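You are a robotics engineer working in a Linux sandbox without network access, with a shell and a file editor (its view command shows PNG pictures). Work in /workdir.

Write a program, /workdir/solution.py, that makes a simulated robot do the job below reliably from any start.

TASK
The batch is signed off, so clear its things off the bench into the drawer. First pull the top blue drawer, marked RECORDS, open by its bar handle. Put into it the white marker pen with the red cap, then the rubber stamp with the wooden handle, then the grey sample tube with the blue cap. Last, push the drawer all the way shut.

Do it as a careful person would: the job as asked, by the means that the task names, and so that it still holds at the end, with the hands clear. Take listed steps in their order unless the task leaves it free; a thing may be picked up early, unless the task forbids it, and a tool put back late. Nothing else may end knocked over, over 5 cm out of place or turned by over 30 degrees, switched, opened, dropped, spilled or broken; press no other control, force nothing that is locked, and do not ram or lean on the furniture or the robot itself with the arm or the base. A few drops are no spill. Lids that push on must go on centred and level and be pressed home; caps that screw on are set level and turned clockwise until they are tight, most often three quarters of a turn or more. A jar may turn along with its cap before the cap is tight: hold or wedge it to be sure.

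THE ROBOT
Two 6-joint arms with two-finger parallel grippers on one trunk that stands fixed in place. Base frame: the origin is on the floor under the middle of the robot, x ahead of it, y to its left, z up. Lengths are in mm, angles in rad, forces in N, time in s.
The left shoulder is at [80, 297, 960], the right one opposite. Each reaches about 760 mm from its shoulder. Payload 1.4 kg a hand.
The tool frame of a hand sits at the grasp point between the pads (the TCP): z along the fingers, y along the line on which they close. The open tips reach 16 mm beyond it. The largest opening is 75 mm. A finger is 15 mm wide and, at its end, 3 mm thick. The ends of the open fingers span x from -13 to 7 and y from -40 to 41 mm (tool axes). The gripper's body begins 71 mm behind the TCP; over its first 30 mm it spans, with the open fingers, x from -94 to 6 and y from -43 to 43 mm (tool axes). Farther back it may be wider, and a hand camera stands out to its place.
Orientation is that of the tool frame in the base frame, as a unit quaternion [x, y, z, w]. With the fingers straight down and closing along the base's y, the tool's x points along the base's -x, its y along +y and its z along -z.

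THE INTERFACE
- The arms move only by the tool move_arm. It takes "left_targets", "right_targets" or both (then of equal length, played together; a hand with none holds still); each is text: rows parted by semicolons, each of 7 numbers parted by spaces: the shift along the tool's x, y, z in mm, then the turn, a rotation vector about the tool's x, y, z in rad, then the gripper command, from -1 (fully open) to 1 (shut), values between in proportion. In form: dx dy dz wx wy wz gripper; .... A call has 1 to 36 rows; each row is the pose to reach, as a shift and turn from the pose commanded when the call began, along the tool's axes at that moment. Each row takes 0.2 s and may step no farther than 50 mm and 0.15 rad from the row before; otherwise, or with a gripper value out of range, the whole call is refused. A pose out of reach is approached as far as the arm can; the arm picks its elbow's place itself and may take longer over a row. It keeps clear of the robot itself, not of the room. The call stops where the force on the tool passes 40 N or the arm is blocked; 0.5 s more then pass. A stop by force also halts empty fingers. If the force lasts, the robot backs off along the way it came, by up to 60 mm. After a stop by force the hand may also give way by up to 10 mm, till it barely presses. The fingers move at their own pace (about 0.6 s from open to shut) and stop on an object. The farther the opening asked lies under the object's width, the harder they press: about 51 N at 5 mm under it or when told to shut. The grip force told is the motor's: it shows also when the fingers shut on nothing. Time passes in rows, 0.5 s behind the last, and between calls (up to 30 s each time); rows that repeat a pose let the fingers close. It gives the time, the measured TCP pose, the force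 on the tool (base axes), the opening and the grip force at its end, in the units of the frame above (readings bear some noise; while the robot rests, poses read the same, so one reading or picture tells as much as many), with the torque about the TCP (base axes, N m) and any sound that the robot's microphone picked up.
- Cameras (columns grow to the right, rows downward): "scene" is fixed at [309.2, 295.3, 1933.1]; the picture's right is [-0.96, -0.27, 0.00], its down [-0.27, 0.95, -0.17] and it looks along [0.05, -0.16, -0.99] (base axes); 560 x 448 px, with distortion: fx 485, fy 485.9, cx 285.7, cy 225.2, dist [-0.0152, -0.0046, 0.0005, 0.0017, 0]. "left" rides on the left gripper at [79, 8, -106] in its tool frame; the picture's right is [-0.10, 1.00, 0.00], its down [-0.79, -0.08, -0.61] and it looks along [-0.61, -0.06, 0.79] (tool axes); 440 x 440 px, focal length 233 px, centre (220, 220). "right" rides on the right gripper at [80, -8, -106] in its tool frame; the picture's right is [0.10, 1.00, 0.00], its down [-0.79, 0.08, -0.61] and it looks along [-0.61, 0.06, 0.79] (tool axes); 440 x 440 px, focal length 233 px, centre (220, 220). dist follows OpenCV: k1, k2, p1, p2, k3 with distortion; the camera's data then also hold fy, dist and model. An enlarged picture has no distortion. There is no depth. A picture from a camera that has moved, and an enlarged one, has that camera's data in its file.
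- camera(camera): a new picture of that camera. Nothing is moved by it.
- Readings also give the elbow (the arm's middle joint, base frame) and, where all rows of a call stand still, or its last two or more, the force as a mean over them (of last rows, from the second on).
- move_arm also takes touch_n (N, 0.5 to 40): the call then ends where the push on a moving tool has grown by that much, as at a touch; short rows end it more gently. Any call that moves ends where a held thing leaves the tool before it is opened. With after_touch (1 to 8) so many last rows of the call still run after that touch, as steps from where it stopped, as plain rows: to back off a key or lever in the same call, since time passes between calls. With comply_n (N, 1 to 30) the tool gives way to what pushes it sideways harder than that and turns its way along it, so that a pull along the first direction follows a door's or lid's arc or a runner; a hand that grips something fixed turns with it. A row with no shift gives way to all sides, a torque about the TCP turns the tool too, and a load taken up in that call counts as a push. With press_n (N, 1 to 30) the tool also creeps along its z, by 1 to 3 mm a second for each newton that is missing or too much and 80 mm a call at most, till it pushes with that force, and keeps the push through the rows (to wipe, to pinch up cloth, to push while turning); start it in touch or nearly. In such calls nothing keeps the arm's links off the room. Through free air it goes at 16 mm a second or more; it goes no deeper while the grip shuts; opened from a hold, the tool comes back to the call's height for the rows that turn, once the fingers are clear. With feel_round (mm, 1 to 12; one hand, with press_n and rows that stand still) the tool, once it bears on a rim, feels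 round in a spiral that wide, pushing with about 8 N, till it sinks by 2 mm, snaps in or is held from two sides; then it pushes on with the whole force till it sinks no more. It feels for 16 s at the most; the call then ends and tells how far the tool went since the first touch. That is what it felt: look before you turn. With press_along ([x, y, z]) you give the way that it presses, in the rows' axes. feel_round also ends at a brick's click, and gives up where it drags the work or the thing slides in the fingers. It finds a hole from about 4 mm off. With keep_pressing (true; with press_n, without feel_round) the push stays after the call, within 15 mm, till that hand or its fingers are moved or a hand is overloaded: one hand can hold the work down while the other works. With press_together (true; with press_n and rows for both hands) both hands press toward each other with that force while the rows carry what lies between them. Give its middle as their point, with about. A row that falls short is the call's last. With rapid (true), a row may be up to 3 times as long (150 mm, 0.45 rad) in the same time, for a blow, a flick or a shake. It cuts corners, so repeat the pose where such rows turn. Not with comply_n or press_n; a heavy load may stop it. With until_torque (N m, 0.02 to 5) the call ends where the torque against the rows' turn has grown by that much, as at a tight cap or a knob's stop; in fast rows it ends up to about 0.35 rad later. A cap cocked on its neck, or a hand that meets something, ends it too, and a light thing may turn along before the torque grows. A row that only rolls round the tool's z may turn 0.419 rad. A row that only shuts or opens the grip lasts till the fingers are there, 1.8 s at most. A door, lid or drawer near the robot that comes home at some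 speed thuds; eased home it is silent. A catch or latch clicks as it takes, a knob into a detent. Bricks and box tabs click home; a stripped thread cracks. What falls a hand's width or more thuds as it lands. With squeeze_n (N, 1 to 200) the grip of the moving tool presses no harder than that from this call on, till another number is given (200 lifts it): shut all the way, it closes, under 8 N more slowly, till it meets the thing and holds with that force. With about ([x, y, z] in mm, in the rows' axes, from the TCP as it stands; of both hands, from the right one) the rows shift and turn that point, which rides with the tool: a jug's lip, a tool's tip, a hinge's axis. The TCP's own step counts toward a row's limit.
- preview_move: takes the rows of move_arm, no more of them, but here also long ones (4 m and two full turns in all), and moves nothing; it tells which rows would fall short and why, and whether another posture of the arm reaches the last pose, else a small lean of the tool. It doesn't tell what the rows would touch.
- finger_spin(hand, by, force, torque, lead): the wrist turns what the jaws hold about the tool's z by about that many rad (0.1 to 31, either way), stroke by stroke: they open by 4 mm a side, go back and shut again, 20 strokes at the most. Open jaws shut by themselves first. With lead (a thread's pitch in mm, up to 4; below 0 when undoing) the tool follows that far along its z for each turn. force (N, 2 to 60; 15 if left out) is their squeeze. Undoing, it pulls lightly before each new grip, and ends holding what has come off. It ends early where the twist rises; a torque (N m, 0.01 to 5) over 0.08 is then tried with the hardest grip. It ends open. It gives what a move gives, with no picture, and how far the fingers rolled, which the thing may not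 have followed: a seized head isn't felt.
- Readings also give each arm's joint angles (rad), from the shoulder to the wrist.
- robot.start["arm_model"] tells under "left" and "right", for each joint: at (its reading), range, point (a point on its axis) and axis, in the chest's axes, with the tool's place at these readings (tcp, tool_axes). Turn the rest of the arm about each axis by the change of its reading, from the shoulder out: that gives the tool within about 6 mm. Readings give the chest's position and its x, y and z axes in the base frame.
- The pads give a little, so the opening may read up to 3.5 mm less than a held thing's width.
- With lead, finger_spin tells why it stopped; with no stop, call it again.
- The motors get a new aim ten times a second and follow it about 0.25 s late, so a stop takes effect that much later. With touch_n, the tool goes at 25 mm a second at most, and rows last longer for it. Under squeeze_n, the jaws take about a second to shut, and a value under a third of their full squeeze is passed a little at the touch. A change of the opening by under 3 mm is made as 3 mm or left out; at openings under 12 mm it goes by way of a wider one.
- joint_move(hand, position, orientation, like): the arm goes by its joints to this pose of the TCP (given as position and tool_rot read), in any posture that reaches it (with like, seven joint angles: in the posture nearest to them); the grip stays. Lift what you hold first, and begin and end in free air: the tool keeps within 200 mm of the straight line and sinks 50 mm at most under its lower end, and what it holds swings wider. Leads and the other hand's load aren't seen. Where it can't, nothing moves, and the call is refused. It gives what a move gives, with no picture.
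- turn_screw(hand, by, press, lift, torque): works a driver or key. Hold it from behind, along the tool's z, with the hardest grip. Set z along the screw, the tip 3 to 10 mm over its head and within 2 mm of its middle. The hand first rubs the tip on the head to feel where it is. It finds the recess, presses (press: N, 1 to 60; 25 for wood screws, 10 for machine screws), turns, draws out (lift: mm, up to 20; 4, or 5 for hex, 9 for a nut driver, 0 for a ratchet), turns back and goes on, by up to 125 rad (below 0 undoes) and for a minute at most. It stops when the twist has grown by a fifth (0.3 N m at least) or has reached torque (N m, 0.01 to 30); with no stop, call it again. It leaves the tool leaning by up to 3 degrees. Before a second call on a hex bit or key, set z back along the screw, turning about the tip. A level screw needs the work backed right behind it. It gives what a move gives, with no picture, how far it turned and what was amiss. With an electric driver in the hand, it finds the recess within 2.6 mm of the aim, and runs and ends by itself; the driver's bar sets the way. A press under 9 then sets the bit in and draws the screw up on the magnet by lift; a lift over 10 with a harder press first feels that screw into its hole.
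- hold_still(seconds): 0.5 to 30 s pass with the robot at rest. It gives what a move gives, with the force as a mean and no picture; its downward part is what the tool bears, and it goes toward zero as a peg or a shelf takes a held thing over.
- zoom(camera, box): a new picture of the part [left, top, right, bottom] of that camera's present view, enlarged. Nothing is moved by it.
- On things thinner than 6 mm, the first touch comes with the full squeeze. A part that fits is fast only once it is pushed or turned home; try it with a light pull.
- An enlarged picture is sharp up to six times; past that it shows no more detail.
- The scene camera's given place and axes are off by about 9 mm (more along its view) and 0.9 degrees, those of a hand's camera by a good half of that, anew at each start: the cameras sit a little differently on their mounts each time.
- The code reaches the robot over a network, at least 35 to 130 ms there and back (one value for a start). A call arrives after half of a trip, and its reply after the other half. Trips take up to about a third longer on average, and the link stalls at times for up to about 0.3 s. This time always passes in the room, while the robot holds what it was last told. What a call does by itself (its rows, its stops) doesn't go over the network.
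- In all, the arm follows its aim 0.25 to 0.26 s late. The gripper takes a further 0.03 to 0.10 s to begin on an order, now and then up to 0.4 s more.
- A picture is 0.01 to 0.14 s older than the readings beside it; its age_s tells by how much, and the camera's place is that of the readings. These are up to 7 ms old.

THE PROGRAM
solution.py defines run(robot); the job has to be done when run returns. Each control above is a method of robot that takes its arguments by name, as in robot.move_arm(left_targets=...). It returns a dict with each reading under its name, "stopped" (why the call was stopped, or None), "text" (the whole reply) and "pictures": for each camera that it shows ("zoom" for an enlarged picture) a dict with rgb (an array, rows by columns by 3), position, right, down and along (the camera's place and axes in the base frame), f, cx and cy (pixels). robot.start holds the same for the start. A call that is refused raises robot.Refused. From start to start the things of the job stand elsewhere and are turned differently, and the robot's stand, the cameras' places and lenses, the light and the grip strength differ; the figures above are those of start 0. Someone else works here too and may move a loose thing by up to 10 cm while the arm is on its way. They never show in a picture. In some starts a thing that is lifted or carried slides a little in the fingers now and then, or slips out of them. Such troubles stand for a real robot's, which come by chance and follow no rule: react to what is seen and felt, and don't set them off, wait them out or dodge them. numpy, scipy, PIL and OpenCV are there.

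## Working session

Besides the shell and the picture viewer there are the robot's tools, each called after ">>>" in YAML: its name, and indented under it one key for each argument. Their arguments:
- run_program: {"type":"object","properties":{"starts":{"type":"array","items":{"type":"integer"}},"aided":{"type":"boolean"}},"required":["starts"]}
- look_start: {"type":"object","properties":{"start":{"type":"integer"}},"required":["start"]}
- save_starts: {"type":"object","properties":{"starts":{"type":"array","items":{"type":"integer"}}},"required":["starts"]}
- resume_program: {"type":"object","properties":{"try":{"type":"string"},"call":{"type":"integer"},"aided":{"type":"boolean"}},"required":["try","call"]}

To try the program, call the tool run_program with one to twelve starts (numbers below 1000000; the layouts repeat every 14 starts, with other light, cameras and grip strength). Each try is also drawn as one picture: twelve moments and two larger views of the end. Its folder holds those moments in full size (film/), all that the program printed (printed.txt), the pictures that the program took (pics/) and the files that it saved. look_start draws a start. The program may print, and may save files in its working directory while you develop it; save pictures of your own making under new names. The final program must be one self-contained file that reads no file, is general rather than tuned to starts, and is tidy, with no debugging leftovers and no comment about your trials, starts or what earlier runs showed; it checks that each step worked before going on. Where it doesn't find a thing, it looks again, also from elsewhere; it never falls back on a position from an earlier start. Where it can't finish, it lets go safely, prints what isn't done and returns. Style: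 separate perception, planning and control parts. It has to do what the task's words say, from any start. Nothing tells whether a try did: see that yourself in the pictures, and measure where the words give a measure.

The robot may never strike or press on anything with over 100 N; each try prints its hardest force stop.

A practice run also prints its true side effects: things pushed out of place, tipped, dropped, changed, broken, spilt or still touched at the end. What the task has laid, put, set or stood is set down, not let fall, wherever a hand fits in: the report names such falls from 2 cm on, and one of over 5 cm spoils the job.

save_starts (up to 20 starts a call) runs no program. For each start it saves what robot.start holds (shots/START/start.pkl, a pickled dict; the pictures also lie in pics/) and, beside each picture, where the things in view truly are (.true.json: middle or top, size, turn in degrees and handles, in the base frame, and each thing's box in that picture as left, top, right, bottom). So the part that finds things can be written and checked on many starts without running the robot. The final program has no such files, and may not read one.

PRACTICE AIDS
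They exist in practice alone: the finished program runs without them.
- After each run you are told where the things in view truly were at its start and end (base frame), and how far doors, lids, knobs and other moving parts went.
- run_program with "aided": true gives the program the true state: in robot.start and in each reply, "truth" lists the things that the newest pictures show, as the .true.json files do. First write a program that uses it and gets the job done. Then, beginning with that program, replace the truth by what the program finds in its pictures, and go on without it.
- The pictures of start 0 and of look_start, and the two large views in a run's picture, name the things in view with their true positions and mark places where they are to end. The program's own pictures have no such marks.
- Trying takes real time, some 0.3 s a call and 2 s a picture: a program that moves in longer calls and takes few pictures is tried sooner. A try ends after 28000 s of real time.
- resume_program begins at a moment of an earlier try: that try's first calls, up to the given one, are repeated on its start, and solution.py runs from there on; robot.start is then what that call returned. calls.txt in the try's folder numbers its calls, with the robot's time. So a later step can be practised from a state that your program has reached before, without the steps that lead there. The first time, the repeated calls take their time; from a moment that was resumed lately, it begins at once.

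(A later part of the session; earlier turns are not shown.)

>>> run_program:
  starts: [42,43,44,45,46,47,48,49,50,52,54,55]

```text
start 42: the program ran to its end; ended at 224 s after 132 calls; force stops 0; side effects: none; picture: runs/020_start42/film.png
truly, at the start (base frame, mm): top right drawer middle [761.0, 188.0, 702.0], slid to 0.0 (shut 0.0, open 400.0); marker pen middle [375.0, 483.0, 859.0], turned 170.0 degrees; rubber stamp middle [497.0, 252.0, 889.0], turned -69.0 degrees; short tool tube middle [564.0, 431.0, 897.0], turned -168.0 degrees; tube cap middle [564.0, 431.0, 940.0], turned -168.0 degrees
truly, at the end (base frame, mm): top right drawer middle [761.0, 188.0, 702.0], slid to 0.0 (shut 0.0, open 400.0); rubber stamp middle [719.0, 149.0, 716.0], turned -62.0 degrees; short tool tube middle [825.0, 165.0, 724.0], turned 96.0 degrees
truly, parts that move: top right drawer slides from 0 (shut) to 400 (open) mm: 0 at the start, 0 to 335.5 on the way, 0 at the end; main switch turns from 0 (shut) to 90 (open) degrees: 90 at the start, 90 to 90 on the way, 90 at the end; time dial turns from 0 (shut) to 120 (open) degrees: 0 at the start, 0 to 0 on the way, 0 at the end; second right drawer slides from 0 (shut) to 400 (open) mm: 0 at the start, 0 to 0 on the way, 0 at the end; start key slides from 0 (shut) to 4 (open) mm: -0 at the start, -0 to -0 on the way, -0 at the end; stop key slides from 0 (shut) to 4 (open) mm: -0 at the start, -0 to -0 on the way, -0 at the end; clamp switch turns from 0 (shut) to 60 (open) degrees: 0 at the start, 0 to 0 on the way, 0 at the end; third right drawer slides from 0 (shut) to 400 (open) mm: 0 at the start, 0 to 0 on the way, 0 at the end
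The marker pen, the rubber stamp and the sample tube are in the drawer, and it is shut.

start 43: the program ran to its end; ended at 244 s after 140 calls; force stops 0; side effects: none; picture: runs/020_start43/film.png
truly, at the start (base frame, mm): top right drawer middle [761.0, 188.0, 702.0], slid to 0.0 (shut 0.0, open 400.0); marker pen middle [291.0, 528.0, 859.0], turned 7.0 degrees; rubber stamp middle [525.0, 200.0, 889.0], turned 76.0 degrees; short tool tube middle [409.0, 494.0, 897.0], turned 16.0 degrees; tube cap middle [409.0, 494.0, 940.0], turned 16.0 degrees; tool pallet middle [417.0, 785.0, 870.0], turned -45.0 degrees; long sample mill middle [474.0, 771.0, 919.0], turned 15.0 degrees; short sample mill middle [431.0, 813.0, 899.0], turned -15.0 degrees; pulse key middle [616.0, 510.0, 909.0], slid to -0.0 (shut 0.0, open 4.0)
truly, at the end (base frame, mm): top right drawer middle [761.0, 188.0, 702.0], slid to 0.0 (shut 0.0, open 400.0); marker pen middle [629.0, 280.0, 687.0], turned 0.0 degrees; rubber stamp middle [719.0, 160.0, 716.0], turned 60.0 degrees; short tool tube middle [659.0, 338.0, 724.0], turned -46.0 degrees
truly, parts that move: top right drawer slides from 0 (shut) to 400 (open) mm: 0 at the start, 0 to 341.1 on the way, 0 at the end; pulse key slides from 0 (shut) to 4 (open) mm: -0 at the start, -0 to -0 on the way, -0 at the end; start key slides from 0 (shut) to 4 (open) mm: -0 at the start, -0 to -0 on the way, -0 at the end; main switch turns from 0 (shut) to 90 (open) degrees: 90 at the start, 90 to 90 on the way, 90 at the end; time dial turns from 0 (shut) to 120 (open) degrees: 0 at the start, 0 to 0 on the way, 0 at the end; second right drawer slides from 0 (shut) to 400 (open) mm: 0 at the start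, 0 to 0 on the way, 0 at the end; stop key slides from 0 (shut) to 4 (open) mm: -0 at the start, -0 to -0 on the way, -0 at the end; clamp switch turns from 0 (shut) to 60 (open) degrees: 0 at the start, 0 to 0 on the way, 0 at the end
The marker pen, the rubber stamp and the sample tube are in the drawer, and it is shut.

start 44: the program ran to its end; ended at 227 s after 131 calls; force stops 0; side effects: none; picture: runs/020_start44/film.png
truly, at the start (base frame, mm): top right drawer middle [761.0, 188.0, 702.0], slid to 0.0 (shut 0.0, open 400.0); marker pen middle [372.0, 485.0, 859.0], turned 174.0 degrees; rubber stamp middle [476.0, 353.0, 889.0], turned 142.0 degrees; short tool tube middle [523.0, 269.0, 897.0], turned 48.0 degrees; tube cap middle [523.0, 269.0, 940.0], turned 48.0 degrees
truly, at the end (base frame, mm): top right drawer middle [761.0, 188.0, 702.0], slid to -0.0 (shut 0.0, open 400.0); marker pen middle [675.0, 229.0, 686.0], turned 175.0 degrees; rubber stamp middle [730.0, 138.0, 716.0], turned 135.0 degrees; short tool tube middle [669.0, 334.0, 724.0], turned -18.0 degrees
truly, parts that move: top right drawer slides from 0 (shut) to 400 (open) mm: 0 at the start, 0 to 335.4 on the way, -0 at the end; main switch turns from 0 (shut) to 90 (open) degrees: 90 at the start, 90 to 90 on the way, 90 at the end; time dial turns from 0 (shut) to 120 (open) degrees: 0 at the start, 0 to 0 on the way, 0 at the end; second right drawer slides from 0 (shut) to 400 (open) mm: 0 at the start, 0 to 0 on the way, 0 at the end; start key slides from 0 (shut) to 4 (open) mm: -0 at the start, -0 to -0 on the way, -0 at the end; stop key slides from 0 (shut) to 4 (open) mm: -0 at the start, -0 to -0 on the way, -0 at the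 end; clamp switch turns from 0 (shut) to 60 (open) degrees: 0 at the start, 0 to 0 on the way, 0 at the end; third right drawer slides from 0 (shut) to 400 (open) mm: 0 at the start, 0 to 0 on the way, 0 at the end
The marker pen, the rubber stamp and the sample tube are in the drawer, and it is shut.

start 45: the program ran to its end; ended at 223 s after 128 calls; force stops 0; side effects: none; picture: runs/020_start45/film.png
truly, at the start (base frame, mm): top right drawer middle [832.0, 188.0, 702.0], slid to 0.0 (shut 0.0, open 400.0); marker pen middle [381.0, 421.0, 859.0], turned -171.0 degrees; rubber stamp middle [524.0, 392.0, 889.0], turned 30.0 degrees; short tool tube middle [525.0, 322.0, 897.0], turned 136.0 degrees; tube cap middle [525.0, 322.0, 940.0], turned 136.0 degrees
truly, at the end (base frame, mm): top right drawer middle [832.0, 188.0, 702.0], slid to 0.0 (shut 0.0, open 400.0); marker pen middle [722.0, 266.0, 686.0], turned 87.0 degrees; rubber stamp middle [820.0, 230.0, 716.0], turned 71.0 degrees; short tool tube middle [650.0, 266.0, 724.0], turned 133.0 degrees
truly, parts that move: top right drawer slides from 0 (shut) to 400 (open) mm: 0 at the start, 0 to 335.9 on the way, 0 at the end; main switch turns from 0 (shut) to 90 (open) degrees: 90 at the start, 90 to 90 on the way, 90 at the end; second right drawer slides from 0 (shut) to 400 (open) mm: 0 at the start, 0 to 0 on the way, 0 at the end; time dial turns from 0 (shut) to 120 (open) degrees: 0 at the start, 0 to 0 on the way, 0 at the end; start key slides from 0 (shut) to 4 (open) mm: -0 at the start, -0 to -0 on the way, -0 at the end; stop key slides from 0 (shut) to 4 (open) mm: -0 at the start, -0 to -0 on the way, -0 at the end; third right drawer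 slides from 0 (shut) to 400 (open) mm: 0 at the start, 0 to 0 on the way, 0 at the end; bath key slides from 0 (shut) to 4 (open) mm: -0 at the start, -0 to -0 on the way, -0 at the end
The marker pen, the rubber stamp and the sample tube are in the drawer, and it is shut.

start 46: the program ran to its end; ended at 236 s after 139 calls; force stops 0; side effects: none; picture: runs/020_start46/film.png
truly, at the start (base frame, mm): top right drawer middle [761.0, 188.0, 702.0], slid to 0.0 (shut 0.0, open 400.0); marker pen middle [334.0, 500.0, 859.0], turned -104.0 degrees; rubber stamp middle [467.0, 434.0, 889.0], turned -82.0 degrees; short tool tube middle [407.0, 391.0, 897.0], turned -168.0 degrees; tube cap middle [407.0, 391.0, 940.0], turned -168.0 degrees; pulse key middle [616.0, 510.0, 909.0], slid to -0.0 (shut 0.0, open 4.0)
truly, at the end (base frame, mm): top right drawer middle [761.0, 188.0, 702.0], slid to -0.0 (shut 0.0, open 400.0); marker pen middle [675.0, 248.0, 685.0], turned 178.0 degrees; rubber stamp middle [720.0, 150.0, 716.0], turned -153.0 degrees; short tool tube middle [660.0, 333.0, 724.0], turned 131.0 degrees
truly, parts that move: top right drawer slides from 0 (shut) to 400 (open) mm: 0 at the start, 0 to 334.8 on the way, -0 at the end; pulse key slides from 0 (shut) to 4 (open) mm: -0 at the start, -0 to -0 on the way, -0 at the end; start key slides from 0 (shut) to 4 (open) mm: -0 at the start, -0 to -0 on the way, -0 at the end; main switch turns from 0 (shut) to 90 (open) degrees: 90 at the start, 90 to 90 on the way, 90 at the end; time dial turns from 0 (shut) to 120 (open) degrees: 0 at the start, 0 to 0 on the way, 0 at the end; second right drawer slides from 0 (shut) to 400 (open) mm: 0 at the start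, 0 to 0 on the way, 0 at the end; stop key slides from 0 (shut) to 4 (open) mm: -0 at the start, -0 to -0 on the way, -0 at the end; clamp switch turns from 0 (shut) to 60 (open) degrees: 0 at the start, 0 to 0 on the way, 0 at the end
The marker pen, the rubber stamp and the sample tube are in the drawer, and it is shut.

start 47: the program ran to its end; ended at 223 s after 125 calls; force stops 0; side effects: none; picture: runs/020_start47/film.png
truly, at the start (base frame, mm): top right drawer middle [832.0, 118.0, 702.0], slid to 0.0 (shut 0.0, open 400.0); marker pen middle [464.0, 328.0, 859.0], turned 21.0 degrees; rubber stamp middle [607.0, 243.0, 889.0], turned 125.0 degrees; short tool tube middle [549.0, 381.0, 897.0], turned -134.0 degrees; tube cap middle [549.0, 381.0, 940.0], turned -134.0 degrees; tool pallet middle [488.0, 714.0, 870.0], turned -45.0 degrees; short sample mill middle [502.0, 742.0, 899.0], turned -15.0 degrees; short sample mill middle [460.0, 785.0, 899.0], turned -45.0 degrees
truly, at the end (base frame, mm): top right drawer middle [832.0, 118.0, 702.0], slid to 0.0 (shut 0.0, open 400.0); marker pen middle [724.0, 180.0, 686.0], turned -93.0 degrees; rubber stamp middle [840.0, 174.0, 716.0], turned 120.0 degrees; short tool tube middle [641.0, 198.0, 724.0], turned -121.0 degrees
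truly, parts that move: top right drawer slides from 0 (shut) to 400 (open) mm: 0 at the start, 0 to 336.5 on the way, 0 at the end; start key slides from 0 (shut) to 4 (open) mm: -0 at the start, -0 to -0 on the way, -0 at the end; main switch turns from 0 (shut) to 90 (open) degrees: 90 at the start, 90 to 90 on the way, 90 at the end; time dial turns from 0 (shut) to 120 (open) degrees: 0 at the start, 0 to 0 on the way, 0 at the end; stop key slides from 0 (shut) to 4 (open) mm: -0 at the start, -0 to -0 on the way, -0 at the end; second right drawer slides from 0 (shut) to 400 (open) mm: 0 at the start, 0 to 0 on the way, 0 at the end; reference key slides from 0 (shut) to 4 (open) mm: -0 at the start, -0 to -0 on the way, -0 at the end; clamp switch turns from 0 (shut) to 60 (open) degrees: 0 at the start, 0 to 0 on the way, 0 at the end
The marker pen, the rubber stamp and the sample tube are in the drawer, and it is shut.

start 48: the program ran to its end; ended at 266 s after 150 calls; force stops 0; side effects: none; picture: runs/020_start48/film.png
truly, at the start (base frame, mm): top right drawer middle [655.0, 721.0, 702.0], slid to 0.0 (shut 0.0, open 400.0); marker pen middle [213.0, 598.0, 859.0], turned -163.0 degrees; rubber stamp middle [409.0, 664.0, 889.0], turned 26.0 degrees; short tool tube middle [313.0, 649.0, 897.0], turned 155.0 degrees; tube cap middle [313.0, 649.0, 940.0], turned 155.0 degrees; pulse key middle [325.0, 846.0, 909.0], slid to -0.0 (shut 0.0, open 4.0); tool pallet middle [-10.0, 900.0, 870.0], turned 0.0 degrees
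truly, at the end (base frame, mm): top right drawer middle [655.0, 721.0, 702.0], slid to -0.0 (shut 0.0, open 400.0); marker pen middle [557.0, 715.0, 687.0], turned -139.0 degrees; rubber stamp middle [649.0, 678.0, 716.0], turned 14.0 degrees; short tool tube middle [482.0, 768.0, 724.0], turned 174.0 degrees
truly, parts that move: top right drawer slides from 0 (shut) to 400 (open) mm: 0 at the start, 0 to 340 on the way, -0 at the end; pulse key slides from 0 (shut) to 4 (open) mm: -0 at the start, -0 to -0 on the way, -0 at the end; start key slides from 0 (shut) to 4 (open) mm: -0 at the start, -0 to -0 on the way, -0 at the end; main switch turns from 0 (shut) to 90 (open) degrees: 90 at the start, 90 to 90 on the way, 90 at the end; stop key slides from 0 (shut) to 4 (open) mm: -0 at the start, -0 to -0 on the way, -0 at the end; time dial turns from 0 (shut) to 120 (open) degrees: 0 at the start, 0 to 0 on the way, 0 at the end; second right drawer slides from 0 (shut) to 400 (open) mm: 0 at the start, 0 to 0 on the way, 0 at the end; third right drawer slides from 0 (shut) to 400 (open) mm: 0 at the start, 0 to 0 on the way, 0 at the end
The marker pen, the rubber stamp and the sample tube are in the drawer, and it is shut.

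start 49: the program ran to its end; ended at 243 s after 133 calls; force stops 0; side effects: none; picture: runs/020_start49/film.png
truly, at the start (base frame, mm): top right drawer middle [620.0, 330.0, 702.0], slid to 0.0 (shut 0.0, open 400.0); marker pen middle [226.0, 644.0, 859.0], turned 70.0 degrees; rubber stamp middle [470.0, 499.0, 889.0], turned -52.0 degrees; short tool tube middle [269.0, 555.0, 897.0], turned -107.0 degrees; tube cap middle [269.0, 555.0, 940.0], turned -107.0 degrees; pulse key middle [474.0, 651.0, 909.0], slid to -0.0 (shut 0.0, open 4.0); start key middle [652.0, 234.0, 1050.0], slid to -0.0 (shut 0.0, open 4.0); bath key middle [691.0, 472.0, 919.0], slid to -0.0 (shut 0.0, open 4.0); main switch middle [657.0, 226.0, 950.0], turned to 90.0 degrees (shut 0.0, open 90.0); bath lid middle [701.0, 581.0, 991.0], turned to -0.0 degrees (shut 0.0, open 105.0)
truly, at the end (base frame, mm): top right drawer middle [620.0, 330.0, 702.0], slid to 0.0 (shut 0.0, open 400.0); marker pen middle [561.0, 339.0, 686.0], turned -32.0 degrees; rubber stamp middle [693.0, 235.0, 716.0], turned -136.0 degrees; short tool tube middle [603.0, 235.0, 724.0], turned -98.0 degrees
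truly, parts that move: top right drawer slides from 0 (shut) to 400 (open) mm: 0 at the start, 0 to 299.2 on the way, 0 at the end; pulse key slides from 0 (shut) to 4 (open) mm: -0 at the start, -0 to -0 on the way, -0 at the end; start key slides from 0 (shut) to 4 (open) mm: -0 at the start, -0 to -0 on the way, -0 at the end; bath key slides from 0 (shut) to 4 (open) mm: -0 at the start, -0 to -0 on the way, -0 at the end; main switch turns from 0 (shut) to 90 (open) degrees: 90 at the start, 90 to 90 on the way, 90 at the end; bath lid turns from 0 (shut) to 105 (open) degrees: -0 at the start, -0 to -0 on the way, -0 at the end; stop key slides from 0 (shut) to 4 (open) mm: -0 at the start, -0 to -0 on the way, -0 at the end; time dial turns from 0 (shut) to 120 (open) degrees: 0 at the start, 0 to 0 on the way, 0 at the end
The marker pen, the rubber stamp and the sample tube are in the drawer, and it is shut.

start 50: the program ran to its end; ended at 251 s after 131 calls; force stops 0; side effects: none; picture: runs/020_start50/film.png
truly, at the start (base frame, mm): top right drawer middle [690.0, 330.0, 702.0], slid to 0.0 (shut 0.0, open 400.0); marker pen middle [289.0, 582.0, 859.0], turned 98.0 degrees; rubber stamp middle [346.0, 451.0, 889.0], turned 135.0 degrees; short tool tube middle [443.0, 441.0, 897.0], turned -92.0 degrees; tube cap middle [443.0, 441.0, 940.0], turned -92.0 degrees; pulse key middle [545.0, 651.0, 909.0], slid to -0.0 (shut 0.0, open 4.0)
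truly, at the end (base frame, mm): top right drawer middle [690.0, 330.0, 702.0], slid to 0.0 (shut 0.0, open 400.0); marker pen middle [639.0, 457.0, 687.0], turned 15.0 degrees; rubber stamp middle [677.0, 302.0, 716.0], turned 150.0 degrees; short tool tube middle [731.0, 221.0, 724.0], turned -142.0 degrees
truly, parts that move: top right drawer slides from 0 (shut) to 400 (open) mm: 0 at the start, 0 to 338.6 on the way, 0 at the end; pulse key slides from 0 (shut) to 4 (open) mm: -0 at the start, -0 to -0 on the way, -0 at the end; main switch turns from 0 (shut) to 90 (open) degrees: 90 at the start, 90 to 90 on the way, 90 at the end; start key slides from 0 (shut) to 4 (open) mm: -0 at the start, -0 to -0 on the way, -0 at the end; stop key slides from 0 (shut) to 4 (open) mm: -0 at the start, -0 to -0 on the way, -0 at the end; time dial turns from 0 (shut) to 120 (open) degrees: 0 at the start, 0 to 0 on the way, 0 at the end; clamp switch turns from 0 (shut) to 60 (open) degrees: 0 at the start, 0 to 0 on the way, 0 at the end; second right drawer slides from 0 (shut) to 400 (open) mm: 0 at the start, 0 to 0 on the way, 0 at the end
The marker pen, the rubber stamp and the sample tube are in the drawer, and it is shut.

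start 52: the program ran to its end; ended at 272 s after 160 calls; force stops 0; side effects: none; picture: runs/020_start52/film.png
truly, at the start (base frame, mm): top right drawer middle [832.0, 471.0, 702.0], slid to 0.0 (shut 0.0, open 400.0); marker pen middle [431.0, 806.0, 859.0], turned 173.0 degrees; rubber stamp middle [489.0, 596.0, 889.0], turned 124.0 degrees; short tool tube middle [376.0, 730.0, 897.0], turned -150.0 degrees; tube cap middle [376.0, 730.0, 940.0], turned -150.0 degrees
truly, at the end (base frame, mm): top right drawer middle [832.0, 471.0, 702.0], slid to -0.0 (shut 0.0, open 400.0); marker pen middle [893.0, 470.0, 685.0], turned 121.0 degrees; rubber stamp middle [754.0, 477.0, 716.0], turned 43.0 degrees; short tool tube middle [825.0, 409.0, 724.0], turned 125.0 degrees
truly, parts that move: top right drawer slides from 0 (shut) to 400 (open) mm: 0 at the start, 0 to 339.2 on the way, -0 at the end; main switch turns from 0 (shut) to 90 (open) degrees: 90 at the start, 90 to 90 on the way, 90 at the end; time dial turns from 0 (shut) to 120 (open) degrees: 0 at the start, 0 to 0 on the way, 0 at the end; start key slides from 0 (shut) to 4 (open) mm: -0 at the start, -0 to -0 on the way, -0 at the end; stop key slides from 0 (shut) to 4 (open) mm: -0 at the start, -0 to -0 on the way, -0 at the end; second right drawer slides from 0 (shut) to 400 (open) mm: 0 at the start, 0 to 0 on the way, 0 at the end; clamp switch turns from 0 (shut) to 60 (open) degrees: 0 at the start, 0 to 0 on the way, 0 at the end; reference key slides from 0 (shut) to 4 (open) mm: -0 at the start, -0 to -0 on the way, -0 at the end
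The marker pen, the rubber stamp and the sample tube are in the drawer, and it is shut.

start 54: the program ran to its end; ended at 247 s after 137 calls; force stops 0; side effects: none; picture: runs/020_start54/film.png
truly, at the start (base frame, mm): top right drawer middle [832.0, 400.0, 702.0], slid to 0.0 (shut 0.0, open 400.0); marker pen middle [359.0, 759.0, 859.0], turned -140.0 degrees; rubber stamp middle [494.0, 513.0, 889.0], turned 47.0 degrees; short tool tube middle [438.0, 629.0, 897.0], turned 113.0 degrees; tube cap middle [438.0, 629.0, 940.0], turned 113.0 degrees
truly, at the end (base frame, mm): top right drawer middle [832.0, 400.0, 702.0], slid to -0.0 (shut 0.0, open 400.0); marker pen middle [833.0, 448.0, 686.0], turned 117.0 degrees; rubber stamp middle [745.0, 414.0, 716.0], turned -17.0 degrees; short tool tube middle [740.0, 546.0, 724.0], turned 34.0 degrees
truly, parts that move: top right drawer slides from 0 (shut) to 400 (open) mm: 0 at the start, 0 to 339.3 on the way, -0 at the end; main switch turns from 0 (shut) to 90 (open) degrees: 90 at the start, 90 to 90 on the way, 90 at the end; time dial turns from 0 (shut) to 120 (open) degrees: 0 at the start, 0 to 0 on the way, 0 at the end; start key slides from 0 (shut) to 4 (open) mm: -0 at the start, -0 to -0 on the way, -0 at the end; second right drawer slides from 0 (shut) to 400 (open) mm: 0 at the start, 0 to 0 on the way, 0 at the end; stop key slides from 0 (shut) to 4 (open) mm: -0 at the start, -0 to -0 on the way, -0 at the end; clamp switch turns from 0 (shut) to 60 (open) degrees: 0 at the start, 0 to 0 on the way, 0 at the end; third right drawer slides from 0 (shut) to 400 (open) mm: 0 at the start, 0 to 0 on the way, 0 at the end
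The marker pen, the rubber stamp and the sample tube are in the drawer, and it is shut.

start 55: the program ran to its end; ended at 242 s after 133 calls; force stops 0; side effects: none; picture: runs/020_start55/film.png
truly, at the start (base frame, mm): top right drawer middle [620.0, 400.0, 702.0], slid to 0.0 (shut 0.0, open 400.0); marker pen middle [205.0, 769.0, 859.0], turned 158.0 degrees; rubber stamp middle [378.0, 390.0, 889.0], turned 91.0 degrees; short tool tube middle [353.0, 555.0, 897.0], turned 9.0 degrees; tube cap middle [353.0, 555.0, 940.0], turned 9.0 degrees; start key middle [652.0, 305.0, 1050.0], slid to -0.0 (shut 0.0, open 4.0); main switch middle [657.0, 296.0, 950.0], turned to 90.0 degrees (shut 0.0, open 90.0); stop key middle [698.0, 259.0, 1050.0], slid to -0.0 (shut 0.0, open 4.0)
truly, at the end (base frame, mm): top right drawer middle [620.0, 400.0, 702.0], slid to -0.0 (shut 0.0, open 400.0); marker pen middle [646.0, 428.0, 686.0], turned 120.0 degrees; short tool tube middle [732.0, 324.0, 724.0], turned -54.0 degrees
truly, parts that move: top right drawer slides from 0 (shut) to 400 (open) mm: 0 at the start, 0 to 337.9 on the way, -0 at the end; start key slides from 0 (shut) to 4 (open) mm: -0 at the start, -0 to -0 on the way, -0 at the end; main switch turns from 0 (shut) to 90 (open) degrees: 90 at the start, 90 to 90 on the way, 90 at the end; stop key slides from 0 (shut) to 4 (open) mm: -0 at the start, -0 to -0 on the way, -0 at the end; park key slides from 0 (shut) to 4 (open) mm: -0 at the start, -0 to -0 on the way, -0 at the end; clamp switch turns from 0 (shut) to 60 (open) degrees: 0 at the start, 0 to 0 on the way, 0 at the end; second right drawer slides from 0 (shut) to 400 (open) mm: 0 at the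 start, 0 to 0 on the way, 0 at the end; third right drawer slides from 0 (shut) to 400 (open) mm: 0 at the start, 0 to 0 on the way, 0 at the end
The marker pen, the rubber stamp and the sample tube are in the drawer, and it is shut.
```

```bash
cd /workdir; python3 dev/brief.py 020; cp -r dev/parts dev/parts_v4
```

```text
42 L0 fe14.0 | M s8.6 t0 d+6 g16.0 L+8 seen | S s8.3 t28 g29.6 L-2 seen | T s7.4 t49 g31.6 L+5 seen | home True -2.7 
43 L1 fe-30.0 <no line_up> <new> | M s8.5 t10 d-2 g16.2 L+4 seen | S s8.5 t21 g29.6 L+2 seen | T s8.6 t14 g30.7 L-3 seen | home True -10.7 <thud> 
44 L2 feNone | M s8.6 t0 d+4 g16.0 L+4 seen | S s8.3 t28 g30.0 L-4 seen | T s8.5 t21 g31.2 L+2 seen | home True -3.2 <thud> 
45 L3 fe2.0 | M s8.6 t0 d+5 g16.2 L+6 seen | S s7.2 t35 g29.9 L-3 seen | T s8.5 t21 g30.6 L-3 seen | home True -5.2 
46 L4 fe10.0 | M s8.6 t0 d+6 g16.0 L+6 seen <no line_up> | S s7.6 t28 g30.0 L+10 seen | T s8.6 t14 g30.8 L-1 seen | home True -0.4 <thud> 
47 L5 fe4.0 | M s7.8 t21 d-1 g15.8 L+1 seen | S s7.4 t49 g30.3 L+5 seen | T s8.3 t28 g30.9 L+1 seen | home True -0.1 
48 L6 <no sight_bar> <no sight_bar> <no sight_bar> <no sight_bar> fe-28.0 | M s8.2 t0 d-2 g17.0 L-5 seen | S s8.3 t28 g30.2 L-6 seen | T s7.3 t14 g31.3 L-4 seen | home True -2.1 
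49 L7 fe-12.0 | M s8.5 t0 d-2 g16.0 L-1 seen | S s8.3 t28 g29.2 L+2 seen | T s8.6 t14 g30.8 L-1 seen | home True -6.3 
50 L8 fe-50.0 | M s8.6 t0 d-3 g16.0 L-5 seen | S s8.6 t7 g29.7 L-4 seen | T s8.6 t14 g30.5 L-4 seen | home True -2.3 <thud> 
52 L10 fe-32.0 | T s8.3 t28 g30.8 BENCH L-7 | M s4.0 t37 d+9 g17.0 L+3 seen | S s8.3 t28 g30.4 L-3 seen | T s8.3 t28 g30.8 L-8 seen | home True -2.6 <thud> 
54 L12 fe-20.0 | M s7.8 t21 d+8 g15.7 L+3 seen | S s8.5 t21 g30.4 L+1 seen | T s8.5 t21 g30.7 L-8 seen | home True -2.1 <thud> 
55 L13 fe2.0 | M s8.1 t12 d+6 g15.8 L-1 seen | S s8.6 t7 g29.4 L-6 seen | T s8.6 t14 g30.7 L-1 seen | home True -7.0 
```

```bash
cd /workdir; ls; wc -l dev/parts/*.py solution.py; cat dev/build.sh
```

```text
dev
pics
runs
shots
solution.py
start0
v
   346 dev/parts/10_models.py
   492 dev/parts/20_perception.py
   405 dev/parts/30_planning.py
   141 dev/parts/40_control.py
   444 dev/parts/50_job.py
  1927 solution.py
  3755 total
#!/bin/bash
# dev/build.sh [final]
cd /workdir; cat dev/parts/[1-5]*.py > solution.py
[ "$1" = final ] || cat dev/debug.py >> solution.py
python3 -c "exec(open('solution.py').read())" && wc -l solution.py
```

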